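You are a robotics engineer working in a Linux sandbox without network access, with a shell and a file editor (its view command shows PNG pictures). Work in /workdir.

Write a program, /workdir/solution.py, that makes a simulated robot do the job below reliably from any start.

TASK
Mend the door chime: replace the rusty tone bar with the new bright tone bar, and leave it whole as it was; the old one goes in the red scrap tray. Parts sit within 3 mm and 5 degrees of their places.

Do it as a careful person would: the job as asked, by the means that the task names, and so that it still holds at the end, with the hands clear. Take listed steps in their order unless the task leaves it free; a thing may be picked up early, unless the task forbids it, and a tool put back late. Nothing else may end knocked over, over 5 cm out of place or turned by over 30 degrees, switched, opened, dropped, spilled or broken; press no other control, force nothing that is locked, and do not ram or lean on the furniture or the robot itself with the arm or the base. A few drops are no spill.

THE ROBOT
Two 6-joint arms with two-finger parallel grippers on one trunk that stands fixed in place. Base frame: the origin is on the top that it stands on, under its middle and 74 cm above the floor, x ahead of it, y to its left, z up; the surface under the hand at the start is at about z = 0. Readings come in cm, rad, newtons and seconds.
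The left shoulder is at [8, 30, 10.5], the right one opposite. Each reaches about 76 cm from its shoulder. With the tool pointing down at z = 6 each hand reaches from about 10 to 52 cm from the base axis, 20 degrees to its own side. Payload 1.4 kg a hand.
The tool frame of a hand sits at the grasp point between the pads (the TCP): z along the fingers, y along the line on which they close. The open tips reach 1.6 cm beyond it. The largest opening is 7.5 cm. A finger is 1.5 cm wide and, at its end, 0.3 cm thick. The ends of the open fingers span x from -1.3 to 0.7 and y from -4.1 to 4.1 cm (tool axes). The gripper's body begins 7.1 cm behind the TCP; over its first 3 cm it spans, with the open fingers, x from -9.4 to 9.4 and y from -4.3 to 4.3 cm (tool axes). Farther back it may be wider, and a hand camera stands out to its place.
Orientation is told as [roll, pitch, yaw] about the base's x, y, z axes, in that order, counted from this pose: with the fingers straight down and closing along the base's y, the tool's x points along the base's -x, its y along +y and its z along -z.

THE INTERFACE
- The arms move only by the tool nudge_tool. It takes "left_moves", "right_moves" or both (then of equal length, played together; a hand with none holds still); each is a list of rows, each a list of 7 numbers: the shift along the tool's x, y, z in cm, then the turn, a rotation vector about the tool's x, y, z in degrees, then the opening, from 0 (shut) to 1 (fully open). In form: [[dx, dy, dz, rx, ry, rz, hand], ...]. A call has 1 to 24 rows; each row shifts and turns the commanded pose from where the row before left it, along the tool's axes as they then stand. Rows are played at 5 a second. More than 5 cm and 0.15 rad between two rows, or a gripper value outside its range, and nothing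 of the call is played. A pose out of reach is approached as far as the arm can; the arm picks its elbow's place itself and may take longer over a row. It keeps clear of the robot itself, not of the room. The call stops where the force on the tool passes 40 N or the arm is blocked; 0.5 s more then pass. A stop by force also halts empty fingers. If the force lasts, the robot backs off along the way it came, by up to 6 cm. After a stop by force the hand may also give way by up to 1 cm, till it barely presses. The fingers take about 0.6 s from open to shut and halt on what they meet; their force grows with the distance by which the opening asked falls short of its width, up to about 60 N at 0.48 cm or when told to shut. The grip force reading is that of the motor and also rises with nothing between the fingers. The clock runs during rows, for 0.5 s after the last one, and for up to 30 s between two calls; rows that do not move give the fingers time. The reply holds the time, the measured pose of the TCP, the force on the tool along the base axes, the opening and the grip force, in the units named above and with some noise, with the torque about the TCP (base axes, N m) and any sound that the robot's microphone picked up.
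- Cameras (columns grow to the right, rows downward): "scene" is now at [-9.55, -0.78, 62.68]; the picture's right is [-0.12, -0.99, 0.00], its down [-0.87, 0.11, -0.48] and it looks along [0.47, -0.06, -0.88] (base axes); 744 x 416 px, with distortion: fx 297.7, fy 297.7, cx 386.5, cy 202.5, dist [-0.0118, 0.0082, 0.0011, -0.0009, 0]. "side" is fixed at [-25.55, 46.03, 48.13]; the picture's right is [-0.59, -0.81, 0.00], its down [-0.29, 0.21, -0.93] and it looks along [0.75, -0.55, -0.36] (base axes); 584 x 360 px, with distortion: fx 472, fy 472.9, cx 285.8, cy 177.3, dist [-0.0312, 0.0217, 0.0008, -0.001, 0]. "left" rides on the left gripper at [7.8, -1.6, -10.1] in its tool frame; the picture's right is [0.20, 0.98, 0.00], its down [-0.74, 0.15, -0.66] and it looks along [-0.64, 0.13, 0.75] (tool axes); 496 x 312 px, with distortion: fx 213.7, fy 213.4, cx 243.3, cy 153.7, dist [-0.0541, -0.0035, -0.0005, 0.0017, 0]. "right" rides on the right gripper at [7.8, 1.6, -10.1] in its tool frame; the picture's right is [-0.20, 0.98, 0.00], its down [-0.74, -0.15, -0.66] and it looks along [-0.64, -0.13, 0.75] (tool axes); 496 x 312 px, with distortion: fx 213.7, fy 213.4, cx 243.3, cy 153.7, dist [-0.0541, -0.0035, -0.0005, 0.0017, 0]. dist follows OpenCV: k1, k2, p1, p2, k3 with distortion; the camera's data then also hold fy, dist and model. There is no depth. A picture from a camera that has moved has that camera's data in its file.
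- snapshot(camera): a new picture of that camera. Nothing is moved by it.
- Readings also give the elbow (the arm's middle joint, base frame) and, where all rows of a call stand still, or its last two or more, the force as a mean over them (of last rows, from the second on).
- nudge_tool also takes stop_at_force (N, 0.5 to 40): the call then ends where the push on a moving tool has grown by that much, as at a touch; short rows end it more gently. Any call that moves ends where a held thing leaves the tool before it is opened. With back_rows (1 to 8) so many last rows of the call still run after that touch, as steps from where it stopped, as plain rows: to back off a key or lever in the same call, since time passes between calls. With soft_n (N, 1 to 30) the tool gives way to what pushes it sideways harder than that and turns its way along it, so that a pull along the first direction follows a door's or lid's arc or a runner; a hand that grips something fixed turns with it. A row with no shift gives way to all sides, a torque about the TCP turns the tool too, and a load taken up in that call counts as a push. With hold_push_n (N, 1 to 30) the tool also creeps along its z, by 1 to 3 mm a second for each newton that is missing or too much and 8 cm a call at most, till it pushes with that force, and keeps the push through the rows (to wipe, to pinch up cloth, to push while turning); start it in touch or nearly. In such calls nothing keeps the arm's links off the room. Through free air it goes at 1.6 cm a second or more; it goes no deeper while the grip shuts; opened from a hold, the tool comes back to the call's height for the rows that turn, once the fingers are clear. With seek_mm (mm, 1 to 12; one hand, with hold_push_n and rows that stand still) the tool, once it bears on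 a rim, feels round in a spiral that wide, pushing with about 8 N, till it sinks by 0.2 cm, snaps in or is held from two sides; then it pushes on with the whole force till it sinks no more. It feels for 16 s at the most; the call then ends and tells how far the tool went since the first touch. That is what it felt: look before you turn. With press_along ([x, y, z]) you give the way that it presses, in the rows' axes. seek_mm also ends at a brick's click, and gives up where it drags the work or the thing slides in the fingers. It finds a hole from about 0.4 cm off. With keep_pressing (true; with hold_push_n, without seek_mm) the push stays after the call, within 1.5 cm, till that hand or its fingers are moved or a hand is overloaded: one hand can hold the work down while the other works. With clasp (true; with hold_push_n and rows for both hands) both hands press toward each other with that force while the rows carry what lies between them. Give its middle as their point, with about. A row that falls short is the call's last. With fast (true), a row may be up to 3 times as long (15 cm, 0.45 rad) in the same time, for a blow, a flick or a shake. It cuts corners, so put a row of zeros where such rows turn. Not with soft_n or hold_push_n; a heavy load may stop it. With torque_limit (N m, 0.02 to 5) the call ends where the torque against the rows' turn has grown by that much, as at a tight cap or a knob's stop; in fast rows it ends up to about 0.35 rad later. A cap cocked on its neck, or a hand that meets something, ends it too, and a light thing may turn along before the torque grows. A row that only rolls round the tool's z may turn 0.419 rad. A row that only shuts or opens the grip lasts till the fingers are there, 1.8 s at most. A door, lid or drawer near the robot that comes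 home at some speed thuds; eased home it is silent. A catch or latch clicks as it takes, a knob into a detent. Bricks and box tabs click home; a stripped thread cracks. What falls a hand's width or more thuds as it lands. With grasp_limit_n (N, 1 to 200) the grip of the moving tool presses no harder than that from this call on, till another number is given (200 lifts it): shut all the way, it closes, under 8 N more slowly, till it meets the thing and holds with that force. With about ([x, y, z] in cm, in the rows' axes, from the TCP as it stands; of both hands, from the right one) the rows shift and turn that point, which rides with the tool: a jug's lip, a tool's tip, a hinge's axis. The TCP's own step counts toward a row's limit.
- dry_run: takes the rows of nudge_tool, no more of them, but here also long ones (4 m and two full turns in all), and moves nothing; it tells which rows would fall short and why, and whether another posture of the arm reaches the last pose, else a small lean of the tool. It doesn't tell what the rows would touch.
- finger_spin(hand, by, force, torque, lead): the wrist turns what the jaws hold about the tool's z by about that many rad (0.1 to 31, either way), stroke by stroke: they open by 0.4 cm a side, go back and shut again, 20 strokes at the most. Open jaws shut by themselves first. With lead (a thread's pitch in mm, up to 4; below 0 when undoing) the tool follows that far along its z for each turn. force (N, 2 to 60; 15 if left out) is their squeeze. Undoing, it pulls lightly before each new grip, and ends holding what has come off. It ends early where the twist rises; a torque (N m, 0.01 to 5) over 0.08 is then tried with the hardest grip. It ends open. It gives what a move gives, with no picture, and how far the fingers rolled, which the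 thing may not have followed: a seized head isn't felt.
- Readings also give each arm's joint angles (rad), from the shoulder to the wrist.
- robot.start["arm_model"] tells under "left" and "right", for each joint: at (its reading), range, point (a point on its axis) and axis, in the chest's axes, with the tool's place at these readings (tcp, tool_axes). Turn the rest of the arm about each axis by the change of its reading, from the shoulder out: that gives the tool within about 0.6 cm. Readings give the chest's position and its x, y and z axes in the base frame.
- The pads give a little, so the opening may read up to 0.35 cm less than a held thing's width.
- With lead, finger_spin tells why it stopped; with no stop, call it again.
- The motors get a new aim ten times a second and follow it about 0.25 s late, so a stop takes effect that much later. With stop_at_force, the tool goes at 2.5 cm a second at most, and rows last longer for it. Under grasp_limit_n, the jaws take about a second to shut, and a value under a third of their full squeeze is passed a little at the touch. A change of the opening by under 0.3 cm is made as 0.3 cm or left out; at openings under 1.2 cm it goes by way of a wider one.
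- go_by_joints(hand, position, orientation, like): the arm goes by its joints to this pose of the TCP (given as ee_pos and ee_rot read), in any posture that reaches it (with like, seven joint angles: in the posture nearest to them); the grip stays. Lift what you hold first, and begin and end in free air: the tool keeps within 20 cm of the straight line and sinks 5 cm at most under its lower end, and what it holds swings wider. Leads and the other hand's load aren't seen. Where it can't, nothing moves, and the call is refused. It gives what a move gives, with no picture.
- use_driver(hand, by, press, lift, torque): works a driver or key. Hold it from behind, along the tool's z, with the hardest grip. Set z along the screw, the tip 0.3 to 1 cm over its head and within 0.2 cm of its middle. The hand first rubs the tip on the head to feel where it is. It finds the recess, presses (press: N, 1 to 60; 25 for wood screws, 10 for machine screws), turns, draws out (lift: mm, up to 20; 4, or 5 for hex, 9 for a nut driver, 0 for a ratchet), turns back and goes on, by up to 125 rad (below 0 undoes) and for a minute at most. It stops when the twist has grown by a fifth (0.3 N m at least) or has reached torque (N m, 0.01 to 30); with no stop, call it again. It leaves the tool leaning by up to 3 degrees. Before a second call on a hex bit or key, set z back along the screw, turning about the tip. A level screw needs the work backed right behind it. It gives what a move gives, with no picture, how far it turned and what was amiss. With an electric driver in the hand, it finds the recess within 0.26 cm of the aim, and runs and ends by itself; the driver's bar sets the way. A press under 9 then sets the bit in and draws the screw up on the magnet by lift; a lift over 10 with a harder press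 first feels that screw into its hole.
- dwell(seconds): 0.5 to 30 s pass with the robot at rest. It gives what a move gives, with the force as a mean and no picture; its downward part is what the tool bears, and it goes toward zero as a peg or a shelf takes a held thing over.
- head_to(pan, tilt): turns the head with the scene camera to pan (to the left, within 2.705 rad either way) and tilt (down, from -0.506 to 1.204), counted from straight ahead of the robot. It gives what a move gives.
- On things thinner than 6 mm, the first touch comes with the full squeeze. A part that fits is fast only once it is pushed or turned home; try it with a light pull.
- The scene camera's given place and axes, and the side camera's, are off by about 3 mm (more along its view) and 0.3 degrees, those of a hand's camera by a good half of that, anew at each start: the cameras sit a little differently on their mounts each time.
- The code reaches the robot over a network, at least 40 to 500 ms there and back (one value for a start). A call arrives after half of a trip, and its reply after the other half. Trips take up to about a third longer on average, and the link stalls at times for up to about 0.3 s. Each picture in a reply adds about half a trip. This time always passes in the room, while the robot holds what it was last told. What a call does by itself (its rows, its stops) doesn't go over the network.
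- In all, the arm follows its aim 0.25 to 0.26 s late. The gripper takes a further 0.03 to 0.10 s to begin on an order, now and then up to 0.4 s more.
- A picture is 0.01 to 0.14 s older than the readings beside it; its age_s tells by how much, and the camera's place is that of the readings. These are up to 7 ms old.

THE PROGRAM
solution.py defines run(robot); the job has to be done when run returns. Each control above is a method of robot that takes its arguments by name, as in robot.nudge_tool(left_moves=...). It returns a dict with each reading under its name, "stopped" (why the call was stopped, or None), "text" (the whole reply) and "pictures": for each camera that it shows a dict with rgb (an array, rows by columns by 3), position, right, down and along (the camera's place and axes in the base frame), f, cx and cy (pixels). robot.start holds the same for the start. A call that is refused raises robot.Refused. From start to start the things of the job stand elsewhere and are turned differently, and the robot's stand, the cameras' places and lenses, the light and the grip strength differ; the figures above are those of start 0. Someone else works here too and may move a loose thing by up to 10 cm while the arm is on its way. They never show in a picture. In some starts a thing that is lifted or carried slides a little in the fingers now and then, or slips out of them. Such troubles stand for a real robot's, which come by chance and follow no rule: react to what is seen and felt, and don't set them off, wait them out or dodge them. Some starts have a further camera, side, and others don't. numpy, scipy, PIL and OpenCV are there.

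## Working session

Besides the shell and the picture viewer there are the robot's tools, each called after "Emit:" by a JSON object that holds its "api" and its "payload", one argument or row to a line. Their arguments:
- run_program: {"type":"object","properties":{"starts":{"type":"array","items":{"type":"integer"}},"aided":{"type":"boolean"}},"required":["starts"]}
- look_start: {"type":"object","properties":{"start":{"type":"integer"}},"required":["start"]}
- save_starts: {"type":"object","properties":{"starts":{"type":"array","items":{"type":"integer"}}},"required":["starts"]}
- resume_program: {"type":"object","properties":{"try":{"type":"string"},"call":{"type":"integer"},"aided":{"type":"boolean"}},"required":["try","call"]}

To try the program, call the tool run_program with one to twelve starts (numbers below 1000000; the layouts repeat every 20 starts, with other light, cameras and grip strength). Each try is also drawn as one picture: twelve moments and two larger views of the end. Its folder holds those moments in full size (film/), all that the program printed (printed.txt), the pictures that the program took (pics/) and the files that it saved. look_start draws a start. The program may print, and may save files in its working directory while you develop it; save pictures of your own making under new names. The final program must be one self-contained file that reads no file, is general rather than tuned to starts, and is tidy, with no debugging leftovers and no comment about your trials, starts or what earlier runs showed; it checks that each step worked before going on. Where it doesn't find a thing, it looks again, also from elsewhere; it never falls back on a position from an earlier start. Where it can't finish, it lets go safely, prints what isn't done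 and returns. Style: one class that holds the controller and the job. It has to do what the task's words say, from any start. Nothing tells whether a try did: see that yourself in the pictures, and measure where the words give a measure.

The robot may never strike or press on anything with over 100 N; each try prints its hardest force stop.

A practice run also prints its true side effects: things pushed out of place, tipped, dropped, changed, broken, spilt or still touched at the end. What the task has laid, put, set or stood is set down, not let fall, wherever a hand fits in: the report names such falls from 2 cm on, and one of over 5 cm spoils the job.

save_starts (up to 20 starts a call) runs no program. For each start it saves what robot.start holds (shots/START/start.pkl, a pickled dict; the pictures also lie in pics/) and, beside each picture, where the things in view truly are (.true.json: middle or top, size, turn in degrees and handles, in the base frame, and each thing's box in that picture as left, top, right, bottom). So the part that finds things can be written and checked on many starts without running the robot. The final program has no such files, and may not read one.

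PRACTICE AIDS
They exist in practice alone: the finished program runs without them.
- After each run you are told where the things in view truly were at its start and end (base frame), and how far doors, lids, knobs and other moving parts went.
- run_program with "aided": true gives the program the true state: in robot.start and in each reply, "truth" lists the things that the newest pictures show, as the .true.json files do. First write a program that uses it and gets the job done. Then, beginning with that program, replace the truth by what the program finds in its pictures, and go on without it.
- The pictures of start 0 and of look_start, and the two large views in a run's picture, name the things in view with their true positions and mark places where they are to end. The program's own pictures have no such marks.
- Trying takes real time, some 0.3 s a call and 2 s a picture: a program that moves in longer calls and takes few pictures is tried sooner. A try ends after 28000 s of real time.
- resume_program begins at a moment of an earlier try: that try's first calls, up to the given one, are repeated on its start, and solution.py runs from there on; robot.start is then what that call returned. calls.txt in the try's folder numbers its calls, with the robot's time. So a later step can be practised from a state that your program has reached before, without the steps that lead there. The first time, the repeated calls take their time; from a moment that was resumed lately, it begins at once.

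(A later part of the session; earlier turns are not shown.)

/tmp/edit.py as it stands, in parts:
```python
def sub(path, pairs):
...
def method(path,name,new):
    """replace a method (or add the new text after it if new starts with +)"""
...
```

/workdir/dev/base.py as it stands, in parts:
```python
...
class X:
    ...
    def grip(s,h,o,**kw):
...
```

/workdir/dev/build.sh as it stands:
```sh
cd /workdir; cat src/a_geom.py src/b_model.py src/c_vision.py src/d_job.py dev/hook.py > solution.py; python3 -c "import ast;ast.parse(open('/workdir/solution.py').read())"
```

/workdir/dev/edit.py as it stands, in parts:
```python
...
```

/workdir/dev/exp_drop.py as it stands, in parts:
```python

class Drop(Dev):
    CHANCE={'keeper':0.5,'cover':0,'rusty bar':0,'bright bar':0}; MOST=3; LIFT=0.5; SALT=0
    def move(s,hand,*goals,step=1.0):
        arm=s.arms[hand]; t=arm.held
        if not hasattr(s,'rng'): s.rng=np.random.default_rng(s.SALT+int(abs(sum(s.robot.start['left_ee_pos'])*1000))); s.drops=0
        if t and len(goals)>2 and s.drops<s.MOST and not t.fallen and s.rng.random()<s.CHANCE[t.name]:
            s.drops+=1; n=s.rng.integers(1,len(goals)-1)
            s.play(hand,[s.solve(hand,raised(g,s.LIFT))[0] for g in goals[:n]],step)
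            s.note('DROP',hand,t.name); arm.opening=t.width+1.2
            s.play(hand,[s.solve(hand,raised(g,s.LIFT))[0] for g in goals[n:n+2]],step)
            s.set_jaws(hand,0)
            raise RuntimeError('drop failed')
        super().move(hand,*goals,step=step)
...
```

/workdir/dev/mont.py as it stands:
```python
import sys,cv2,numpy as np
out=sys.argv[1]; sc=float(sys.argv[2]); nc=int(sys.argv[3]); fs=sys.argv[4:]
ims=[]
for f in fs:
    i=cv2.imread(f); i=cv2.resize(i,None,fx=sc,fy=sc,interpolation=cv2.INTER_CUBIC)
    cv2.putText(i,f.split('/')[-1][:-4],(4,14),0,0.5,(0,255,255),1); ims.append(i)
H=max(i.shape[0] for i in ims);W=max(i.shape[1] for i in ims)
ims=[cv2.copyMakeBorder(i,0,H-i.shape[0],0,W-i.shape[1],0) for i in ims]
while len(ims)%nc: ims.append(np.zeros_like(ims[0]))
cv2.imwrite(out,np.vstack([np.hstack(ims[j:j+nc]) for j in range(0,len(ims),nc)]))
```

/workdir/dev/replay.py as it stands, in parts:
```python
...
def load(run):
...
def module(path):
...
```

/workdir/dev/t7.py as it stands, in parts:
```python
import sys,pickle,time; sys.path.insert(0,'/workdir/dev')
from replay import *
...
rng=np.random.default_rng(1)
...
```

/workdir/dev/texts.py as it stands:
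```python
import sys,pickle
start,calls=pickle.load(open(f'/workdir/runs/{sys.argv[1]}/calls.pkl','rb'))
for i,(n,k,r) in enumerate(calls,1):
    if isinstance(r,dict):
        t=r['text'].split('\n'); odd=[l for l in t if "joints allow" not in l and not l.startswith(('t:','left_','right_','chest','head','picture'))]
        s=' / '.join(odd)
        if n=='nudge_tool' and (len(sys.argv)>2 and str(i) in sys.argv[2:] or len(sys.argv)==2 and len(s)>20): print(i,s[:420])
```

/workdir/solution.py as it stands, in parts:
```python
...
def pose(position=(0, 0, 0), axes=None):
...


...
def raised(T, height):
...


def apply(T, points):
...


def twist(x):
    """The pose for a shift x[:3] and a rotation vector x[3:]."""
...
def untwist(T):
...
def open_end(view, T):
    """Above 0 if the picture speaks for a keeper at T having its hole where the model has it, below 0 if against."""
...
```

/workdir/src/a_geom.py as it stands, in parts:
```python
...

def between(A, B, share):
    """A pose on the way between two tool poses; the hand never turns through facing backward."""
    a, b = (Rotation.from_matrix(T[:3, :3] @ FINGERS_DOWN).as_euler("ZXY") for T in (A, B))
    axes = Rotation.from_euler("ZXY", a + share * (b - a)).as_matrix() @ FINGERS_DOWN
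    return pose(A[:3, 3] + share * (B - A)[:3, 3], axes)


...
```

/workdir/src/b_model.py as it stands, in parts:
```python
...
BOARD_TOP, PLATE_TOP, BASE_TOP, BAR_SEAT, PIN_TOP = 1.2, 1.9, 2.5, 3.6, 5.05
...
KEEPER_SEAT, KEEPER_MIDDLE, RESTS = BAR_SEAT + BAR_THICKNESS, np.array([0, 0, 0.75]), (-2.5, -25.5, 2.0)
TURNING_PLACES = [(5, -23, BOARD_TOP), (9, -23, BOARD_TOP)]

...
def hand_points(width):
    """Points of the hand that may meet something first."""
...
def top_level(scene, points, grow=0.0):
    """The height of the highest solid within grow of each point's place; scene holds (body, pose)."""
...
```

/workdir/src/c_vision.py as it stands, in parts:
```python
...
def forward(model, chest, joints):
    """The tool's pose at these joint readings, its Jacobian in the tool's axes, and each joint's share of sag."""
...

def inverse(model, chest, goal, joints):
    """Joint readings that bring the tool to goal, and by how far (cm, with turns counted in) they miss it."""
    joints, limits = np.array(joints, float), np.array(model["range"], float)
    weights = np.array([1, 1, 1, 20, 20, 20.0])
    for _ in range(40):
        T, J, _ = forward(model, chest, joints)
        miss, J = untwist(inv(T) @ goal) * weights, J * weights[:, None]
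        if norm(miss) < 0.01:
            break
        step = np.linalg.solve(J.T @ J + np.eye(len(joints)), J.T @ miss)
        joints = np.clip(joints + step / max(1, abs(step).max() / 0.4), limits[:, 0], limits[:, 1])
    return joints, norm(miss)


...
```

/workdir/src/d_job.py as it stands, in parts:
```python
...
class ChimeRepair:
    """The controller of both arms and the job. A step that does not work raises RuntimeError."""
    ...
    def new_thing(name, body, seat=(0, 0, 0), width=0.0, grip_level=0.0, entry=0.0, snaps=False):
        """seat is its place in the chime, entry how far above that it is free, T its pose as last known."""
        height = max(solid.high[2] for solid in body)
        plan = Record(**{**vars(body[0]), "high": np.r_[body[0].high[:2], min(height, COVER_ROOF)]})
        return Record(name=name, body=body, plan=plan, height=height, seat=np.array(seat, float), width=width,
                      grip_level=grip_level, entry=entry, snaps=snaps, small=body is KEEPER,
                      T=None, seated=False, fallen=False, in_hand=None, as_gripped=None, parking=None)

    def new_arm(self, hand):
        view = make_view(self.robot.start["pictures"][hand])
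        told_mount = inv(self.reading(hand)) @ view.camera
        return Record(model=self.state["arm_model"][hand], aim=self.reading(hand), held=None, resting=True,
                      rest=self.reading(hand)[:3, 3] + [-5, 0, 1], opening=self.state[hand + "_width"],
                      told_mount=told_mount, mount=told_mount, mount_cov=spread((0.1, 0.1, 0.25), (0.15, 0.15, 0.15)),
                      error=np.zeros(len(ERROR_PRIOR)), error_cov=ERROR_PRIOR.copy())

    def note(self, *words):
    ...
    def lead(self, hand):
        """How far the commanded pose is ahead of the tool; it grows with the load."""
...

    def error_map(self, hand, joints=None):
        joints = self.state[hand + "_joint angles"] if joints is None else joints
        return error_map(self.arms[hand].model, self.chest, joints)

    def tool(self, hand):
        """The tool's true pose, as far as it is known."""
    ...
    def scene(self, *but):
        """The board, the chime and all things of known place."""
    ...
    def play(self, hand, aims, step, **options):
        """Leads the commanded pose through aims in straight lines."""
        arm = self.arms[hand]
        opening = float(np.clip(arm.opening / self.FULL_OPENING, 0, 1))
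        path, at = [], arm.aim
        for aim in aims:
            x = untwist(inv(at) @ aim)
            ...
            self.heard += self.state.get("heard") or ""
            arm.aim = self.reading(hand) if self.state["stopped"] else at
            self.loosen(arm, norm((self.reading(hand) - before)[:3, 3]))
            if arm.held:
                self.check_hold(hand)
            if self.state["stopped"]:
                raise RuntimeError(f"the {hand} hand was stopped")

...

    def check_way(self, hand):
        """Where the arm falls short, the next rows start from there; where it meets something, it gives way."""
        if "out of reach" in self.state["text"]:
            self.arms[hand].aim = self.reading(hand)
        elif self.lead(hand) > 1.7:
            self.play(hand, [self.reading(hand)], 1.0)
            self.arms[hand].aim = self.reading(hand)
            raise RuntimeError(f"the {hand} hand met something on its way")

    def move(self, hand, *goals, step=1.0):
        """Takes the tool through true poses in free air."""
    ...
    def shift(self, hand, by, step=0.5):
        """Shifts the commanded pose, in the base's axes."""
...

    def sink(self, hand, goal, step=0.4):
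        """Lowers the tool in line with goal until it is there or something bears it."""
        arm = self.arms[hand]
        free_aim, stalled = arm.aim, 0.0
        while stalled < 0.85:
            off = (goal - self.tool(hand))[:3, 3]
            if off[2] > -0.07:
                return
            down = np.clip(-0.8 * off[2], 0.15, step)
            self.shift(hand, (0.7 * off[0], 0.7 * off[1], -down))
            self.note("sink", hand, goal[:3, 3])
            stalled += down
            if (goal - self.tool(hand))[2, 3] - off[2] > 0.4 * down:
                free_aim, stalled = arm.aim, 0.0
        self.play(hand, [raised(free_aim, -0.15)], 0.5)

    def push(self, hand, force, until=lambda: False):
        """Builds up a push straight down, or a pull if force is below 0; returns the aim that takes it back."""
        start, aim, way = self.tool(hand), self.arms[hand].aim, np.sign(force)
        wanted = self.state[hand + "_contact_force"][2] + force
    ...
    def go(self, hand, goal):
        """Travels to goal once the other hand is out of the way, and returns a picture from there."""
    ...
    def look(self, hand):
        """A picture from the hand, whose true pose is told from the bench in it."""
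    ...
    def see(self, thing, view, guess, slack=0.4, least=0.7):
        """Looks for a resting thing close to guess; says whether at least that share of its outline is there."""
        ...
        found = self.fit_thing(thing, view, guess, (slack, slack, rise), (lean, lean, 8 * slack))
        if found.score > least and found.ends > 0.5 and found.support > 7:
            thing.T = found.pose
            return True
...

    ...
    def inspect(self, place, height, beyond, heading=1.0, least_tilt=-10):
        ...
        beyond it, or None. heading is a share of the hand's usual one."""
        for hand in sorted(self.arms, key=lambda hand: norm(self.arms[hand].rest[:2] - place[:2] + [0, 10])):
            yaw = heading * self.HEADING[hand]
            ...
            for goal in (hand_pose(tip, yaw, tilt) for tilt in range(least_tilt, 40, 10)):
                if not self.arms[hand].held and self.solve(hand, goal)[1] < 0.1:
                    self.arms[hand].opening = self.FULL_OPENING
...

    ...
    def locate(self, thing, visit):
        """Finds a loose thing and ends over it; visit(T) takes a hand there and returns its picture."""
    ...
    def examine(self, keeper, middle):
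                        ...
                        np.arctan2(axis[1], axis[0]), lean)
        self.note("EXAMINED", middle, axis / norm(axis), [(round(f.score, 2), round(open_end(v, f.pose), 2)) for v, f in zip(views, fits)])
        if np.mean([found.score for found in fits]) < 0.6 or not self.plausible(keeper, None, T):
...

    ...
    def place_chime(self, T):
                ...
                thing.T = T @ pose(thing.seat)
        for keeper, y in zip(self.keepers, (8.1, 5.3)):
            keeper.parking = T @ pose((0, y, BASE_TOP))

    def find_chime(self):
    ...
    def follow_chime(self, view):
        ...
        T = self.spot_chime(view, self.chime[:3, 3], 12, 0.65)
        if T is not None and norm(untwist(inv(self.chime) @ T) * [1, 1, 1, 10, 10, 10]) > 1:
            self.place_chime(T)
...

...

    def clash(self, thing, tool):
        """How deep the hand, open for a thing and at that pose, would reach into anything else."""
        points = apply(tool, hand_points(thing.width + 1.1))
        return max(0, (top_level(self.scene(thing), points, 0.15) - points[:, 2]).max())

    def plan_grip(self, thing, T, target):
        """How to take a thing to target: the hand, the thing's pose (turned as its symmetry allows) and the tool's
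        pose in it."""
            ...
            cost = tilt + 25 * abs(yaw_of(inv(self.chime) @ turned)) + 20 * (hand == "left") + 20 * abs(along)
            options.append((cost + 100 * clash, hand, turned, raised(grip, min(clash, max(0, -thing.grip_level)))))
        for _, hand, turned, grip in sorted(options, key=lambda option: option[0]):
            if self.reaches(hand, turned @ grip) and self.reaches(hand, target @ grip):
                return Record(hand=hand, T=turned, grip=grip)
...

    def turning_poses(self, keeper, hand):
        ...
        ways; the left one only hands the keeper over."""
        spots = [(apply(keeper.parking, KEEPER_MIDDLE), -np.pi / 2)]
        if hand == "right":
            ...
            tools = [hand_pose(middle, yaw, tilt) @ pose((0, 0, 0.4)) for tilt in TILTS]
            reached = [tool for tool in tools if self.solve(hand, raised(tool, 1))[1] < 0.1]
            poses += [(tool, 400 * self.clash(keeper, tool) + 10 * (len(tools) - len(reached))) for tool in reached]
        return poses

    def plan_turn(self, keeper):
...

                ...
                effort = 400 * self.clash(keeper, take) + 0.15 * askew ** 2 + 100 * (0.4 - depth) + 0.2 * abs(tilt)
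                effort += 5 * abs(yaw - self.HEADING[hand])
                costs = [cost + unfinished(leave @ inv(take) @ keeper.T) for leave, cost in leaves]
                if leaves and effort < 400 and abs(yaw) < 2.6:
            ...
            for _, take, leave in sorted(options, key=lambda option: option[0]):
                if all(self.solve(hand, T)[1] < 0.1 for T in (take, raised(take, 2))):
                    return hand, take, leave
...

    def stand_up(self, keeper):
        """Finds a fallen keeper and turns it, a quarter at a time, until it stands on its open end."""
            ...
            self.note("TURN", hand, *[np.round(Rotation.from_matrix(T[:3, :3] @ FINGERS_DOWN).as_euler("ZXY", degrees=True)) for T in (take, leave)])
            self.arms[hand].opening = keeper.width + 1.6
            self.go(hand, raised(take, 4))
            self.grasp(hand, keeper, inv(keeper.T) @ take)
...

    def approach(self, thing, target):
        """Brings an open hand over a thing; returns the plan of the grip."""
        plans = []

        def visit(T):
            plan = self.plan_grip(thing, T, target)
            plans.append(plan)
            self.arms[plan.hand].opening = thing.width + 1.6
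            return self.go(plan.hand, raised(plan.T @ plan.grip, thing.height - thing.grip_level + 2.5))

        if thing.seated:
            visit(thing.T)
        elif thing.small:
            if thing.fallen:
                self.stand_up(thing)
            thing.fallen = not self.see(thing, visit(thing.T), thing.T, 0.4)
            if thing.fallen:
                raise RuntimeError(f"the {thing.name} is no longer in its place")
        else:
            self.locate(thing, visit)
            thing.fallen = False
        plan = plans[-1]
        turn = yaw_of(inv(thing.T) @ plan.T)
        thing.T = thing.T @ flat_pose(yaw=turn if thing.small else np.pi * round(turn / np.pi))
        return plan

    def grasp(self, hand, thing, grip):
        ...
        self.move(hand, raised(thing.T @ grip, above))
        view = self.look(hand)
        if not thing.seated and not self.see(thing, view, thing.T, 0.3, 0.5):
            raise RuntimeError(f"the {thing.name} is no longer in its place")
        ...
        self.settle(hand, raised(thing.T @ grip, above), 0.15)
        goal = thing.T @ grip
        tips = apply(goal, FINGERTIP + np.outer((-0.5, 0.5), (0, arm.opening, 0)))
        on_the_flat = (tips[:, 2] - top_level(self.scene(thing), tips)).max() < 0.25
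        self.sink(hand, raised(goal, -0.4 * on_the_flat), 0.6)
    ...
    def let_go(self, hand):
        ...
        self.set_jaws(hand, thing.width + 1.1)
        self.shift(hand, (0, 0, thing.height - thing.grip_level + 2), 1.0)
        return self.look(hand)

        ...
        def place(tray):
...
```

View /tmp/a.png

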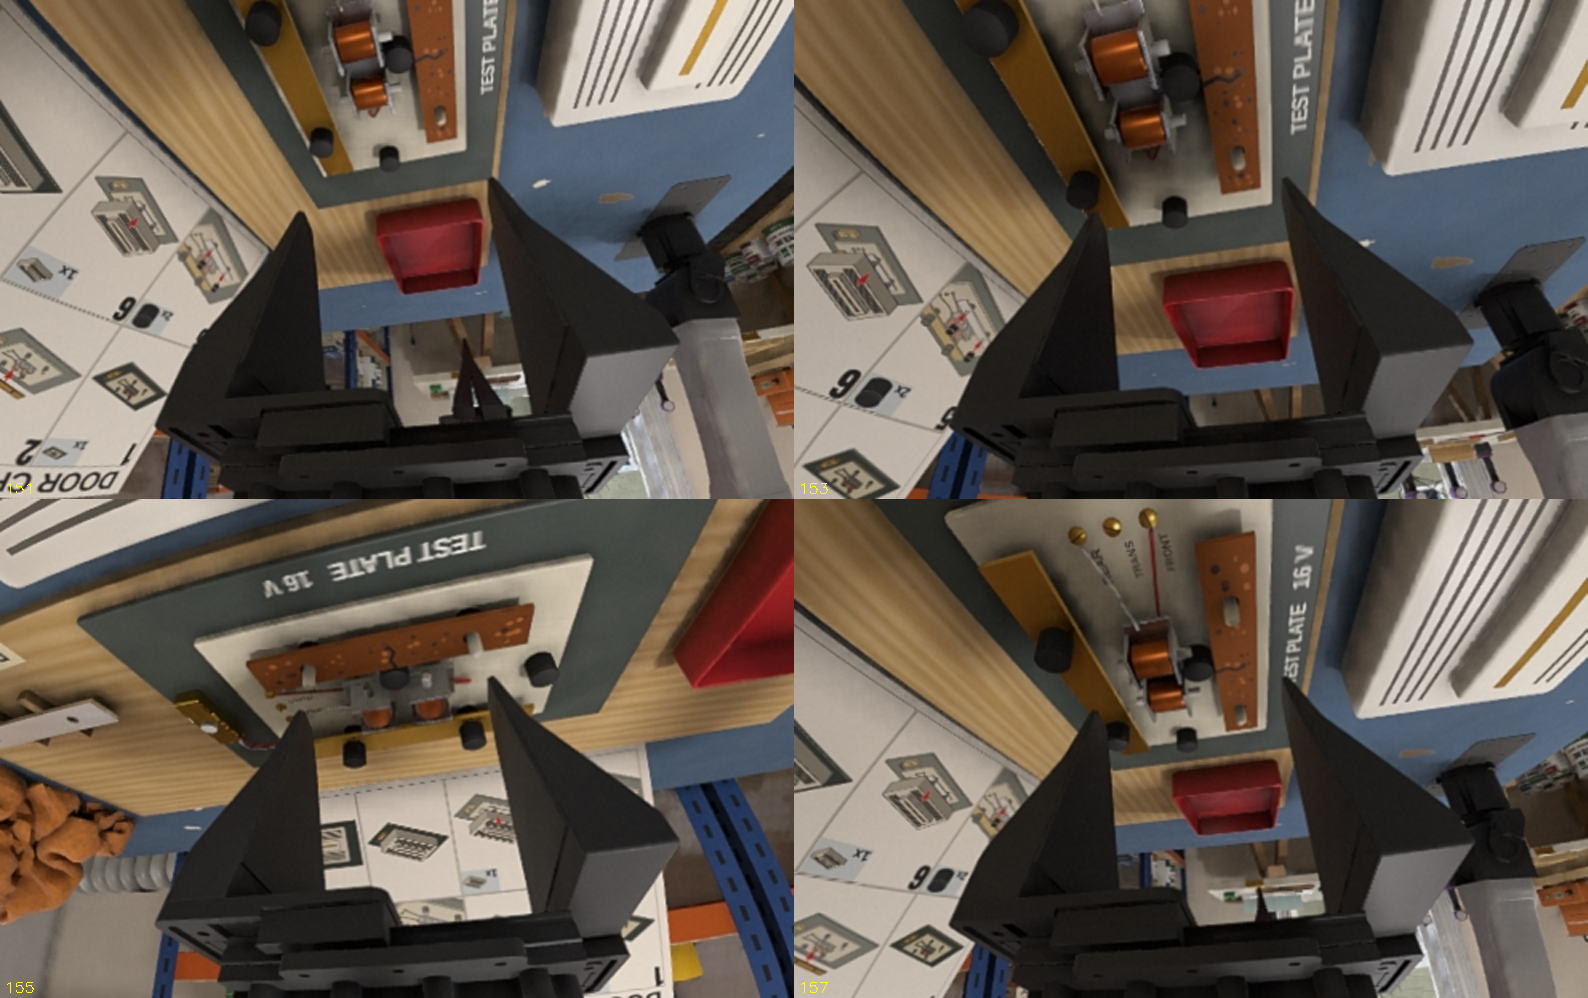

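```bash
cd /workdir; cat > /tmp/e.py <<'E'
import sys,re; sys.path.insert(0,'/workdir/dev')
from edit import *
s=open('src/c_vision.py').read()
a=s.index('def inverse('); b=s.index('def error_map(')
s=s[:a]+'''def inverse(model, chest, goal, joints, spare):
    """Joint readings, spare rad inside their ranges, that bring the tool nearest to goal, and by how far (cm, with
    turns counted in) they miss it. At the end of a range the tool leans rather than leave its place."""
    low, high = np.array(model["range"], float).T
    low, high = low + spare * (high > low), high - spare * (high > low)
    weights = np.array([1, 1, 1, 12, 12, 12.0])
    for _ in range(40):
        T, J, _ = forward(model, chest, joints)
        miss, J = untwist(inv(T) @ goal) * weights, J * weights[:, None] * (high > low)
        for _ in range(2):
            step = np.linalg.solve(J.T @ J + np.eye(len(joints)), J.T @ miss)
            J *= np.where(step > 0, joints < high, joints > low)
        before, joints = joints, np.clip(joints + step / max(1, abs(step).max() / 0.4), low, high)
        if abs(joints - before).max() < 2e-4:
            break
    return joints, norm(miss)


'''+s[b:]
open('src/c_vision.py','w').write(s)
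p='src/d_job.py'
method(p,'solve','''
    def solve(self, hand, goal, spare=0.02):
        """The reading at which the tool truly stands nearest to goal, and how far it falls short of it."""
        arm = self.arms[hand]
        joints = np.r_[self.state[hand + "_joint angles"][:-1], 0]
        for _ in range(2):
            reading = goal @ inv(twist(self.error_map(hand, joints) @ arm.error))
            joints, miss = inverse(arm.model, self.chest, reading, joints, spare)
        return forward(arm.model, self.chest, joints)[0], miss
''')
method(p,'reaches','''
    def reaches(self, hand, goal, lift=0):
        """Whether the arm gets to goal and to that much above it."""
        return all(self.solve(hand, raised(goal, height), 0.04)[1] < 0.05 for height in {lift, 0})
''')
method(p,'check_way','''
    def check_way(self, hand):
        """Gives way where the arm has met something."""
        if self.lead(hand) > 1.7:
            self.play(hand, [self.reading(hand)], 1.0)
            self.arms[hand].aim = self.reading(hand)
            raise RuntimeError(f"the {hand} hand met something on its way")
''')
method(p,'sink','''
    def sink(self, hand, goal, step=0.4):
        """Lowers the tool in line with goal until it is there or something bears it."""
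        arm = self.arms[hand]
        free_aim = arm.aim
        for _ in range(40):
            off = (goal - self.tool(hand))[:3, 3]
            if off[2] > -0.07:
                return
            down = np.clip(-0.8 * off[2], 0.15, step)
            self.shift(hand, (*np.clip(0.7 * off[:2], -0.3, 0.3), -down))
            self.note("sink", hand, goal[:3, 3])
            if (goal - self.tool(hand))[2, 3] - off[2] > 0.4 * down:
                free_aim = arm.aim
            elif (free_aim - arm.aim)[2, 3] > 0.85:
                self.play(hand, [raised(free_aim, -0.15)], 0.5)
                return
        raise RuntimeError(f"the {hand} hand does not get down")
''')
method(p,'approach','''
    def approach(self, thing, target):
        """Brings an open hand over a thing; returns the plan of the grip."""
        def over(plan):
            return raised(plan.T @ plan.grip, thing.height - thing.grip_level + 2.5)

        def visit(T):
            plan = self.plan_grip(thing, T, target)
            self.arms[plan.hand].opening = thing.width + 1.6
            return self.go(plan.hand, over(plan))

        if thing.seated:
            visit(thing.T)
        elif thing.small:
            if thing.fallen or not self.see(thing, visit(thing.T), thing.T):
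                self.stand_up(thing)
        else:
            self.locate(thing, visit)
        thing.fallen = False
        plan = self.plan_grip(thing, thing.T, target)
        if norm(untwist(inv(self.tool(plan.hand)) @ over(plan)) * [1, 1, 1, 10, 10, 10]) > 2.5:
            visit(thing.T)
        thing.T = plan.T
        return plan
''')
sub(p,[('''            arm.aim = self.reading(hand) if self.state["stopped"] else at
''','''            short = "out of reach" in self.state["text"]
            arm.aim = self.reading(hand) if self.state["stopped"] or short else at
'''),
('''            if self.state["stopped"]:
                raise''','''            if self.state["stopped"] or short and norm((path[-1] - arm.aim)[:3, 3]) > 1:
                raise'''),
('''held=None, resting=True,
                      rest=self.reading(hand)[:3, 3] + [-5, 0, 1], opening''','''held=None, resting=False,
                      rest=np.array([31, -43 * np.sin(self.HEADING[hand]), 14]), opening'''),
('''if self.reaches(hand, turned @ grip) and self.reaches(hand, target @ grip):''','''if self.reaches(hand, turned @ grip, 4) and self.reaches(hand, target @ grip, 4):'''),
('''if not self.arms[hand].held and self.solve(hand, goal)[1] < 0.1:''','''if not self.arms[hand].held and self.reaches(hand, goal):'''),
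('''if self.solve(hand, raised(tool, 1))[1] < 0.1]''','''if self.reaches(hand, tool)]'''),
('''if all(self.solve(hand, T)[1] < 0.1 for T in (take, raised(take, 2))):''','''if self.reaches(hand, take, 1):'''),
('''key=lambda hand: norm(self.arms[hand].rest[:2] - place[:2] + [0, 10])):''','''key=lambda hand: norm(self.arms[hand].rest[:2] - place[:2] + [0, 12])):'''),
('''        for keeper, y in zip(self.keepers, (8.1, 5.3)):
            keeper.parking = T @ pose((0, y, BASE_TOP))
''','''        self.keepers[0].parking = T @ pose((0, 8.1, BASE_TOP))
        self.keepers[1].parking = self.board @ pose((-6.5, -16.5, BOARD_TOP))
'''),
('''        spots = [(apply(keeper.parking, KEEPER_MIDDLE), -np.pi / 2)]''','''        spots = [(apply(self.chime, HANDOVER_PLACE) + KEEPER_MIDDLE, self.HEADING[hand])]'''),
('''found.support > 7:
            thing.T''','''found.support > 5:
            thing.T'''),
('''        self.shift(hand, (0, 0, thing.height - thing.grip_level + 2), 1.0)
''','''        self.move(hand, raised(self.tool(hand), thing.height - thing.grip_level + 2))
'''),
# grips that missed
('''as_gripped=None, parking=None)''','''as_gripped=None, parking=None, missed=[])'''),
('''    def clash(self, thing, tool):
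        """How deep the hand, open for a thing and at that pose, would reach into anything else."""
        points = apply(tool, hand_points(thing.width + 1.1))
        return max(0, (top_level(self.scene(thing), points, 0.15) - points[:, 2]).max())
''','''    def clash(self, thing, tool):
        """How deep the hand, open for a thing and at that pose, would reach into anything else. Each like pose in
        which it has missed the thing counts as a little more."""
        points = apply(tool, hand_points(thing.width + 1.1))
        misses = sum(norm(untwist(inv(tool) @ missed) * [1, 1, 1, 4, 4, 4]) < 1.2 for missed in thing.missed)
        return max(0, (top_level(self.scene(thing), points, 0.15) - points[:, 2]).max()) + 0.15 * misses
'''),
('''        goal = thing.T @ grip
        tips =''','''        goal = thing.T @ grip
        thing.missed.append(goal)
        tips ='''),
('''        view = self.look(hand)
        shows_well''','''        thing.missed.clear()
        view = self.look(hand)
        shows_well'''),
('''            self.arms[hand].opening = keeper.width + 1.6
            self.go(hand, raised(take, 4))''','''            self.arms[hand].opening, keeper.fallen = keeper.width + 1.6, True
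            self.go(hand, raised(take, 4))'''),
])
sub('src/b_model.py',[('''TURNING_PLACES = [(5, -23, BOARD_TOP), (9, -23, BOARD_TOP)]''','''TURNING_PLACES, HANDOVER_PLACE = [(5, -23, BOARD_TOP), (9, -23, BOARD_TOP)], (0, 5.3, BASE_TOP)''')])
E
python3 /tmp/e.py; sh dev/build.sh; python3 dev/t3.py; python3 dev/t7.py | cut -c1-200; python3 - <<'E'
import sys; sys.path.insert(0,'/workdir/dev')
from replay import *
S=module('/workdir/solution.py'); start,calls=load('018_start28')
class R: pass
r=R(); r.start=start; j=S.ChimeRepair(r); e=[]
for n,k,st in calls:
    if n=='nudge_tool':
        j.state=st; e.append(S.untwist(S.inv(j.reading('right'))@S.forward(j.arms['right'].model,j.chest,st['right_joint angles'])[0]))
print(np.abs(e).max(0).round(3))
E
```

```text
0 [ 0.16 -0.04] [ 0.37  0.04 -0.16] 2.0 r5/0 r20/0 r20/0 r25/0 r5/0 0.7 [39.4, -13.0]
1 [0.45 0.07] [ 0.1  -0.3   0.35] 1.9 r5/0 r20/0 r20/0 r15/0 r5/0 0.6 [34.4, -13.0]
2 [-0.11  0.14] [-0.05  0.12 -0.28] 1.9 r5/0 r20/0 r20/0 r5/0 r5/0 0.5 [34.4, -18.0]
3 [0.01 0.21] [-0.55 -0.22  0.32] 1.7 r5/0 r20/0 r20/0 r25/0 r5/0 0.6 [39.4, -13.0]
4 [0.15 0.16] [-0.48 -0.36  1.19] 1.8 r5/0 r20/0 r20/0 r15/0 r5/0 0.6 [34.4, -13.0]
5 [-0.66  0.1 ] [-0.15  0.3  -0.67] 1.7 r5/0 r20/0 r20/0 r15/0 r5/0 0.6 [34.4, -13.0]
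6 [0.36 0.08] [-0.05 -0.37  0.63] 1.7 r5/0 r20/0 r20/0 r15/0 r5/0 0.5 [34.4, -13.0]
7 [-0.23 -0.18] [-1.   -0.67  0.78] 1.6 r5/0 r20/0 r20/0 r5/0 r5/0 0.5 [34.4, -18.0]
8 [ 0.48 -0.12] [-0.43 -0.81  1.1 ] 1.7 r10/0 r20/0 r20/0 l5/0 r5/0 0.7 [39.4, -3.0]
9 [-0.29  0.03] [-0.53 -0.21  0.16] 1.7 r5/0 r20/0 r20/0 r15/0 r5/0 0.6 [34.4, -13.0]
10 [0.29 0.31] [-0.74 -0.33  0.87] 1.7 r5/0 r20/0 r20/0 r15/0 r5/0 0.5 [34.4, -13.0]
11 [0.69 0.17] [ 1.11  0.23 -0.58] 1.7 r5/0 r20/0 r20/0 r10/0 r5/0 0.5 [34.4, -18.0]
12 [-0.53  0.  ] [-1.32 -0.74  0.97] 1.8 r5/0 r20/0 r20/0 r30/0 r5/0 0.7 [39.4, -8.0]
13 [-0.26 -0.49] [-0.03 -0.51  0.04] 1.8 r5/0 r20/0 r20/0 r15/0 r5/0 0.6 [34.4, -13.0]
14 [0.26 0.21] [ 0.17  0.16 -0.12] 1.8 r5/0 r20/0 r20/0 r35/0 r5/0 0.7 [39.4, -8.0]
15 [0.71 0.69] [ 0.86  0.84 -0.51] 1.8 r5/0 r20/0 r20/0 r20/0 r5/0 0.6 [34.4, -13.0]
16 [0.79 0.15] [ 1.22  0.32 -0.53] 1.8 r5/0 r20/0 r20/0 r15/0 r5/0 0.6 [34.4, -13.0]
17 [ 0.41 -0.04] [ 0.93  0.21 -0.65] 1.9 r5/0 r20/0 r20/0 r15/0 r5/0 0.6 [34.4, -13.0]
18 [0.06 0.15] [-1.04 -0.47  1.04] 1.9 r5/0 r20/0 r20/0 r15/0 r5/0 0.6 [34.4, -13.0]
19 [ 0.42 -0.32] [ 0.11 -0.7   0.37] 1.9 r5/0 r20/0 r20/0 r15/0 r5/0 0.6 [34.4, -13.0]
0 [ 39.6 -13. ]
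   (-7.2, 3) b-176 r[ 4. 35.]>[ 80. -35.] c0.0/0.0 =20 1s
   (0, -5) b52 r[52. 25.]>[80. 25.] c0.0/0.0 =90 | b73 r[ 73. -35.]>[80. 35.] c0.0/0.0 =20 2s
   (-11, -6) b152 r[-43.  25.]>[ 90. -35.] c0.0/0.0 =33 1s
   (-3, 17) b147 r[-3.  5.]>[80.  5.] c0.0/0.0 =90 | b-128 r[52. 35.]>[ 90. -35.] c0.0/0.0 =20 2s
   (-2.2, 6) b-89 r[ 1. -5.]>[ 80. -35.] c0.0/0.0 =90 | b-7 r[83. -5.]>[ 80. -35.] c0.0/0.0 =90 | b-14 r[76. -5.]>[ 80. -35.] c0.0/0.0 =90 | b-11 r[79. -5.]>[ 80. -35.] c0.0/0.0 =90 | b-13 r[77. -5.]>
   (7.3, -2) b48 r[48.  5.]>[80.  5.] c0.0/0.0 =90 | b78 r[ 78. -35.]>[90. 35.] c0.0/0.0 =20 2s
2 [ 34.3 -17.9]
   (-7.2, 3) b94 r[4. 5.]>[ 80. -35.] c0.0/0.0 =90 | b170 r[-10.  35.]>[ 70. -35.] c0.0/0.0 =20 2s
   (0, -5) b175 r[10. 35.]>[ 80. -35.] c0.0/0.0 =25 1s
   (-11, -6) b-14 r[-14.   5.]>[80.  5.] c0.0/0.0 =90 | b69 r[ 69. -35.]>[70. 35.] c0.0/0.0 =20 2s
   (-3, 17) b100 r[10. -5.]>[ 80. -35.] c0.0/0.0 =90 | b171 r[-9. 35.]>[ 80. -35.] c0.0/0.0 =20 2s
   (-2.2, 6) b42 r[27. -5.]>[80. -5.] c0.0/0.0 =90 | b89 r[ 89. -35.]>[70. 35.] c0.0/0.0 =20 2s
   (7.3, -2) b-139 r[26. 35.]>[ 70. -35.] c0.0/0.0 =25 1s
8 [39.9 -3.1]
   (-7.2, 3) b14 r[14. 15.]>[80. 15.] c0.0/0.0 =90 | b77 r[ 77. -25.]>[90. 35.] c0.0/0.0 =30 2s
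   (0, -5) b22 r[112.  15.]>[ 80. -35.] c0.0/0.0 =90 | b-9 r[81. -5.]>[ 80. -35.] c0.0/0.0 =90 | b-17 r[73. -5.]>[ 80. -35.] c0.0/0.0 =90 | b-14 r[76. -5.]>[ 80. -35.] c0.0/0.0 =90 | b-10 r[80. -5.]>[
   (-11, -6) no hand can take the keeper where it lies 1s
   (-3, 17) b-176 r[ 4. 35.]>[ 80. -35.] c0.0/0.0 =20 1s
   (-2.2, 6) b53 r[38. 35.]>[80. 35.] c0.2/0.0 =90 | b98 r[ 98. -35.]>[90. 35.] c0.0/0.0 =20 2s
   (7.3, -2) b-77 r[13. 15.]>[ 80. -35.] c0.0/0.0 =90 | b-15 r[75. -5.]>[ 80. -35.] c0.0/0.0 =90 | b-6 r[84. -5.]>[ 80. -35.] c0.0/0.0 =90 | b-13 r[77. -5.]>[ 80. -35.] c0.0/0.0 =90 | b-5 r[85. -5.]>[
[0.099 0.08  0.087 0.003 0.003 0.003]
```

```bash
cd /workdir; cat > /tmp/e.py <<'E'
import sys,re; sys.path.insert(0,'/workdir/dev')
from edit import *
p='src/d_job.py'
method(p,'clash','''
    def clash(self, thing, tool):
        """How deep the hand, open for a thing and at that pose, would reach into anything else."""
        points = apply(tool, hand_points(thing.width + 1.1))
        return max(0, (top_level(self.scene(thing), points, 0.15) - points[:, 2]).max())

    @staticmethod
    def misses(thing, tool):
        """How often the hand has missed a thing in a pose like that."""
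        return sum(gap(tool, missed, 4) < 1.2 for missed in thing.missed)
''')
sub(p,[('''            options.append((cost + 100 * clash, hand,''','''            cost += 100 * clash + 25 * self.misses(thing, turned @ grip)
            options.append((cost, hand,'''),
('''                effort += 5 * abs(yaw - self.HEADING[hand])
''','''                effort += 5 * abs(yaw - self.HEADING[hand]) + 40 * abs(take[:3, 1] @ keeper.T[:3, 2])
                effort += 60 * self.misses(keeper, take)
'''),
('''            poses += [(tool, 400 * self.clash(keeper, tool) + 10 * (len(tools) - len(reached))) for tool in reached]''',
'''            cramped = 10 * (len(tools) - len(reached))
            poses += [(tool, cramped + 400 * self.clash(keeper, tool) + 10 * tool[2, 2]) for tool in reached]'''),
('''norm(untwist(inv(self.tool(plan.hand)) @ over(plan)) * [1, 1, 1, 10, 10, 10]) > 2.5''','''gap(self.tool(plan.hand), over(plan)) > 2.5'''),
('''norm(untwist(inv(self.chime) @ T) * [1, 1, 1, 10, 10, 10]) > 1''','''gap(self.chime, T) > 1'''),
('''"EXAMINED", middle, axis / norm(axis), [(round(f.score, 2), round(open_end(v, f.pose), 2)) for v, f in zip(views, fits)])''',
'''"EXAMINED", apply(inv(self.chime), middle).round(2), (axis / norm(axis)).round(2), np.round([(f.score, open_end(v, f.pose)) for v, f in zip(views, fits)], 2).tolist())''')
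])
sub('src/a_geom.py',[('''def between(''','''def gap(A, B, lever=10):
    """How far two poses differ, with each rad of turn counted as that many cm."""
    return norm(untwist(inv(A) @ B) * np.repeat([1, lever], 3))


def between(''')])
sub('dev/exp_drop.py',[('''            s.play(hand,[s.solve(hand,raised(g,s.LIFT))[0] for g in goals[:n]],step)''','''            if t.small: goals=[raised(g,0.7)@twist([0,0,0,0.5*s.TIP*s.rng.choice([-1,1]),-0.6*s.TIP,0]) for g in [goals[n]]*4]; n=2
            s.play(hand,[s.solve(hand,raised(g,s.LIFT))[0] for g in goals[:n]],step)'''),('SALT=0','SALT=0; TIP=1')])
s=open('dev/exp_drop.py').read().replace("0.5*s.TIP*s.rng.choice([-1,1])","side").replace("            if t.small: goals","            side=0.5*s.TIP*s.rng.choice([-1,1])\n            if t.small: goals").replace("'keeper':0.5","'keeper':0.7").replace("MOST=3","MOST=2"); open('dev/exp_drop.py','w').write(s)
E
python3 /tmp/e.py; sh dev/build.sh; python3 dev/t7.py | cut -c1-200 | grep -E "\|.*\|.*\||no hand"; cat dev/exp_drop.py >> solution.py; cat dev/exp_drop.py
```

```text
   (-11, -6) no hand can take the keeper where it lies 1s

class Drop(Dev):
    CHANCE={'keeper':0.7,'cover':0,'rusty bar':0,'bright bar':0}; MOST=2; LIFT=0.5; SALT=0; TIP=1
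    def move(s,hand,*goals,step=1.0):
        arm=s.arms[hand]; t=arm.held
        if not hasattr(s,'rng'): s.rng=np.random.default_rng(s.SALT+int(abs(sum(s.robot.start['left_ee_pos'])*1000))); s.drops=0
        if t and len(goals)>2 and s.drops<s.MOST and not t.fallen and s.rng.random()<s.CHANCE[t.name]:
            s.drops+=1; n=s.rng.integers(1,len(goals)-1)
            side=0.5*s.TIP*s.rng.choice([-1,1])
            if t.small: goals=[raised(g,0.7)@twist([0,0,0,side,-0.6*s.TIP,0]) for g in [goals[n]]*4]; n=2
            s.play(hand,[s.solve(hand,raised(g,s.LIFT))[0] for g in goals[:n]],step)
            s.note('DROP',hand,t.name); arm.opening=t.width+1.2
            s.play(hand,[s.solve(hand,raised(g,s.LIFT))[0] for g in goals[n:n+2]],step)
            s.set_jaws(hand,0)
            raise RuntimeError('drop failed')
        super().move(hand,*goals,step=step)
Dev=Drop
```

Emit:
{"api": "run_program", "payload": {
  "starts": [28,26]
}}

```text
start 28: the program ran to its end; ended at 395 s after 221 calls; force stops 0; side effects: none; picture: runs/019_start28/film.png
truly, at the start (base frame, cm): bright tone bar middle [36.9, -28.5, 2.2], turned -90.0 degrees; chime cover middle [39.4, -3.0, 4.8], turned -90.0 degrees; red scrap tray top [37.4, 23.0, 1.5], turned -90.0 degrees; red scrap tray middle [37.4, 23.0, 2.7], turned -90.0 degrees; orange crew t-shirt middle [49.1, -51.1, 4.6], its own corners (two of the hem, then the upper outer ends) [[53.4, -41.3, 0.2], [51.5, -44.5, 0.2], [45.1, -41.5, 3.1], [46.5, -41.6, 0.4]], the middle of its top edge [47.0, -57.0, 7.9], 12% lying open; chime test plate middle [39.4, -3.0, 3.1], turned -90.0 degrees; chime repair board middle [43.4, -3.0, 1.0], turned -90.0 degrees; door chime leaflet middle [67.7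, -1.0, 13.3], turned -89.0 degrees
truly, at the end (base frame, cm): brass tone bar middle [43.4, -3.0, 3.8], turned -90.0 degrees; bright tone bar middle [36.9, -28.5, 2.2], turned -90.0 degrees; rubber keeper middle [43.4, 1.0, 4.7], turned -90.0 degrees; rubber keeper middle [43.4, -7.0, 4.7], turned -90.0 degrees; rubber keeper middle [39.5, 5.0, 3.4], turned -108.0 degrees; rubber keeper middle [32.4, -15.3, 2.8], turned -68.0 degrees; chime cover middle [21.5, -6.1, 2.8], turned -90.0 degrees; rusty tone bar middle [35.4, -3.0, 3.8], turned -90.0 degrees; red scrap tray top [37.4, 23.0, 1.5], turned -90.0 degrees; orange crew t-shirt middle [49.1, -51.1, 4.6], its own corners (two of the hem, then the upper outer ends) [[53.4, -41.3, 0.2], [51.5, -44.5, 0.2], [45.1, -41.5, 3.1], [46.5, -41.6, 0.4]], the middle of its top edge [47.0, -57.0, 7.9], 12% lying open; red scrap tray middle [37.4, 23.0, 2.7], turned -90.0 degrees; chime test plate middle [39.4, -3.0, 3.1], turned -90.0 degrees; chime repair board middle [43.4, -3.0, 1.0], turned -90.0 degrees
The keeper slipped out of the fingers.
The keeper slipped out of the fingers.
The right hand was stopped.
The right hand was stopped.
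The right hand was stopped.
The right hand was stopped.
The right hand was stopped.
The right hand was stopped.
The right hand was stopped.
Not done: take a keeper off, put the rusty bar in the tray, put the bright bar on, put a keeper on, put a keeper on, put the cover on.

start 26: the program ran to its end; ended at 444 s after 235 calls; force stops 0; side effects: none; picture: runs/019_start26/film.png
truly, at the start (base frame, cm): bright tone bar middle [31.9, -38.5, 2.2], turned -90.0 degrees; chime cover middle [34.4, -13.0, 4.8], turned -90.0 degrees; red scrap tray top [32.4, 13.0, 1.5], turned -90.0 degrees; chime test plate middle [34.4, -13.0, 3.1], turned -90.0 degrees; chime repair board middle [38.4, -13.0, 1.0], turned -90.0 degrees; red scrap tray middle [32.4, 13.0, 2.7], turned -90.0 degrees; door chime leaflet middle [63.0, -12.0, 13.3], turned -92.0 degrees; orange crew t-shirt middle [44.1, -61.1, 4.6], its own corners (two of the hem, then the upper outer ends) [[48.4, -51.3, 0.2], [46.5, -54.5, 0.2], [40.1, -51.5, 3.1], [41.5, -51.6, 0.4]], the middle of its top edge [42.0, -67.0, 7.9], 12% lying open
truly, at the end (base frame, cm): brass tone bar middle [38.4, -13.0, 3.8], turned -90.0 degrees; bright tone bar middle [31.9, -38.5, 2.2], turned -90.0 degrees; rubber keeper middle [38.3, -9.0, 4.7], turned -90.0 degrees; rubber keeper middle [38.4, -17.0, 4.7], turned -90.0 degrees; rubber keeper middle [34.5, -4.9, 3.4], turned -92.0 degrees; rubber keeper middle [29.4, -25.4, 2.8], turned -93.0 degrees; chime cover middle [16.6, -6.2, 2.8], turned -90.0 degrees; rusty tone bar middle [30.4, -13.1, 3.8], turned -90.0 degrees; red scrap tray top [32.4, 13.0, 1.5], turned -90.0 degrees; orange crew t-shirt middle [44.1, -61.1, 4.6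], its own corners (two of the hem, then the upper outer ends) [[48.4, -51.3, 0.2], [46.5, -54.5, 0.2], [40.1, -51.5, 3.1], [41.5, -51.6, 0.4]], the middle of its top edge [42.0, -67.0, 7.9], 12% lying open; red scrap tray middle [32.4, 13.0, 2.7], turned -90.0 degrees; chime test plate middle [34.4, -13.0, 3.1], turned -90.0 degrees; chime repair board middle [38.4, -13.0, 1.0], turned -90.0 degrees; door chime leaflet middle [63.0, -12.0, 13.3], turned -92.0 degrees
The keeper slipped out of the fingers.
The keeper slipped out of the fingers.
The right hand was stopped.
The right hand was stopped.
The right hand was stopped.
The right hand was stopped.
The keeper is nowhere to be seen.
The right hand was stopped.
Not done: take a keeper off, put the rusty bar in the tray, put the bright bar on, put a keeper on, put a keeper on, put the cover on.
```

```bash
cd /workdir; for s in 28 26; do grep -E "DROP|MISHAP|EXAM|TURN|STOP|gripped" runs/019_start$s/log.txt | cut -c1-175 | head -24; python3 dev/texts.py 019_start$s | head -8| cut -c1-200; done
```

```text
  9  17.6 gripped r tip [0.12 -0.12 6.53] lead [-0.08 0.05 -0.04] F [-2.5 -1.8 0.1] w 3.56 
 38  47.8 gripped r tip [-4.05 4.01 4.33] lead [0.05 0.02 -0.15] F [0.0 0.4 1.5] w 1.49 
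 64  88.4 DROP r tip [-0.05 7.61 6.76] lead [-0.18 0.12 0.33] F [2.1 1.5 -0.5] w 1.49 thing [0.16 7.89 6.48][33.8 -26.8 -9.8] keeper
 66  90.4 MISHAP the keeper slipped out of the fingers
 76 110.6 EXAMINED [0.17 7.62 3.31] [-0. -0.  1.] [[1.0, 0.15], [0.91, 0.14], [1.0, 0.13]]
 85 122.8 gripped r tip [0.06 7.85 2.94] lead [-0.06 -0.06 -0.09] F [-1.5 -2.8 0.7] w 1.32 
104 140.9 gripped r tip [-4.06 -4.01 4.31] lead [0.07 0.03 -0.06] F [-0.2 0.2 1.3] w 1.49 
109 146.6 DROP r tip [-7.01 -12.73 4.45] lead [0.22 0.04 0.13] F [-0.1 -0.4 -0.4] w 1.49 thing [-7.18 -12.51 4.09][32.4 21.2 6.9] keeper
111 148.7 MISHAP the keeper slipped out of the fingers
126 181.5 MISHAP the right hand was stopped
135 199.8 MISHAP the right hand was stopped
164 270.6 MISHAP the right hand was stopped
179 303.5 MISHAP the right hand was stopped
188 322.3 MISHAP the right hand was stopped
197 341.2 MISHAP the right hand was stopped
218 388.8 MISHAP the right hand was stopped
126 right hand out of reach, approached as far as the arm can: row 9 (row 9: the arm would meet the robot's body; short by 0.2 cm and 0.105 rad)
135 right hand out of reach, approached as far as the arm can: row 9 (row 9: the arm would meet the robot's body; short by 0.2 cm and 0.087 rad)
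164 right hand out of reach, approached as far as the arm can: row 9 (row 9: the arm would meet the robot's body; short by 0.2 cm and 0.105 rad)
179 right hand out of reach, approached as far as the arm can: row 9 (row 9: the arm would meet the robot's body; short by 0.3 cm and 0.105 rad)
188 right hand out of reach, approached as far as the arm can: row 9 (row 9: the arm would meet the robot's body; short by 0.2 cm and 0.105 rad)
197 right hand out of reach, approached as far as the arm can: row 9 (row 9: the arm would meet the robot's body; short by 0.2 cm and 0.105 rad)
218 right hand out of reach, approached as far as the arm can: row 9 (row 9: the arm would meet the robot's body; short by 0.3 cm and 0.105 rad)
 10  18.6 gripped r tip [-0.05 -0.02 6.45] lead [0.10 0.03 -0.15] F [-0.4 -0.3 1.1] w 3.56 
 33  44.2 gripped r tip [-4.22 3.98 4.29] lead [0.14 -0.00 -0.14] F [-0.1 0.3 0.6] w 1.50 
 74  98.8 gripped r tip [-4.16 -4.00 4.36] lead [0.09 0.13 -0.11] F [-0.8 0.1 1.0] w 1.50 
 94   STOP stopped in row 7 (right hand): the held thing left the tool; the commanded pose is now the measured one
 94 133.3 MISHAP the keeper slipped out of the fingers
104 154.5 EXAMINED [-3.91 -6.65  4.66] [-0.01 -0.    1.  ] [[0.9, 0.36], [0.91, 0.11], [0.79, 0.15]]
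113 165.2 gripped r tip [-4.01 -6.61 4.06] lead [0.00 0.02 -0.01] F [0.3 -0.6 0.0] w 1.39 
115 167.7 DROP r tip [-5.08 -12.78 4.66] lead [0.00 -0.01 -0.02] F [0.0 0.6 0.4] w 1.39 thing [-5.00 -12.68 4.54][34.1 -28.1 -2.3] keeper
117 169.8 MISHAP the keeper slipped out of the fingers
126 189.5 MISHAP the right hand was stopped
135 209.1 MISHAP the right hand was stopped
145 229.8 EXAMINED [-10.46  -2.38   3.17] [ 0.01 -1.    0.  ] [[0.68, 0.0], [0.48, -0.11]]
154 254.4 MISHAP the right hand was stopped
169 288.1 MISHAP the right hand was stopped
195 349.5 EXAMINED [-3.03 -1.41  5.03] [-0.01  1.    0.  ] [[0.4, 0.0], [0.32, 0.0]]
213 389.8 MISHAP the keeper is nowhere to be seen
232 438.1 MISHAP the right hand was stopped
94 stopped in row 7 (right hand): the held thing left the tool; the commanded pose is now the measured one
126 right hand out of reach, approached as far as the arm can: row 12 (row 12: the arm would meet the robot's body; short by 0.3 cm and 0.105 rad)
135 right hand out of reach, approached as far as the arm can: row 10 (row 10: the arm would meet the robot's body; short by 0.2 cm and 0.07 rad)
154 right hand out of reach, approached as far as the arm can: row 11 (row 11: the arm would meet the robot's body; short by 0.2 cm and 0.087 rad)
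169 right hand out of reach, approached as far as the arm can: row 10 (row 10: the arm would meet the robot's body; short by 0.2 cm and 0.052 rad)
232 right hand out of reach, approached as far as the arm can: row 10 (row 10: the arm would meet the robot's body; short by 0.3 cm and 0.105 rad)
```

```bash
cd /workdir; grep -E "^11[4-9] .*(look|see)" runs/019_start28/log.txt | cut -c1-150 | head -14; RAW=1 SC=1.6 python3 dev/replay.py 019_start28 115 >/dev/null; cp /tmp/a.png /tmp/b.png;  RAW=1 SC=1.6 python3 dev/replay.py 019_start26 121 >/dev/null; python3 dev/mont.py /tmp/c.png 1 1 /tmp/b.png /tmp/a.png; python3 -c "
import cv2; i=cv2.imread('/tmp/c.png'); cv2.imwrite('/tmp/c.png',cv2.hconcat([i[:499,:794],i[499:998,:794]]))"
```

```text
115 153.9 look right sc 0.96 sup 127 x [0.06 0.12 0.04][-0.1 0.2 -0.1] g [0.9 0.9 0.9]
115 153.9 see keeper sc 0.35 sup 12 at [-17.39 -13.94 -0.00][0.0 0.0 0.1] x [0.05 -0.11 -0.00][0.0 0.0 -0.0]
115 153.9 see keeper sc 0.34 sup 12 at [-18.15 -14.31 0.75][-6.8 89.8 6.8] x [0.03 -0.37 -0.00][0.0 -0.0 8.5]
115 153.9 see keeper sc 0.47 sup 16 at [-18.01 -14.35 0.75][-38.6 83.9 38.6] x [-0.02 0.10 0.00][-0.0 0.0 4.3]
115 153.9 see keeper sc 0.52 sup 17 at [-17.65 -14.61 0.75][-75.7 64.9 75.7] x [-0.03 0.32 0.00][-0.0 0.0 8.7]
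115 153.9 see keeper sc 0.48 sup 14 at [-16.71 -14.22 0.75][-104.4 37.6 104.4] x [-0.04 -0.18 -0.00][0.0 -0.0 5.3]
115 153.9 see keeper sc 0.48 sup 16 at [-13.21 -13.73 -0.00][0.0 -0.0 0.1] x [0.02 0.10 -0.00][0.0 -0.0 -0.0]
115 153.9 see keeper sc 0.31 sup 11 at [-13.98 -13.97 0.75][0.7 90.0 -0.7] x [0.01 -0.15 -0.00][0.0 -0.0 -1.0]
115 153.9 see keeper sc 0.46 sup 14 at [-13.68 -14.25 0.75][-31.1 86.0 31.1] x [0.13 -0.04 -0.00][-0.0 -0.0 -5.4]
115 153.9 see keeper sc 0.54 sup 18 at [-13.43 -14.54 0.75][-71.3 68.0 71.3] x [0.03 0.23 0.00][0.0 -0.0 2.6]
115 153.9 see keeper sc 0.51 sup 14 at [-12.74 -14.18 0.75][-98.6 44.3 98.6] x [0.15 -0.14 0.00][-0.0 -0.0 -3.5]
115 153.9 see keeper sc 0.48 sup 15 at [-22.17 -13.98 0.00][-0.0 0.0 0.9] x [-0.13 0.06 0.00][-0.0 0.0 0.7]
115 153.9 see keeper sc 0.39 sup 12 at [-22.61 -14.36 0.75][0.0 90.0 -0.0] x [0.18 -0.32 -0.00][-0.0 0.0 -0.2]
115 153.9 see keeper sc 0.50 sup 16 at [-22.72 -14.41 0.75][-32.0 85.8 32.0] x [0.01 0.18 0.00][-0.0 -0.0 -4.2]
```

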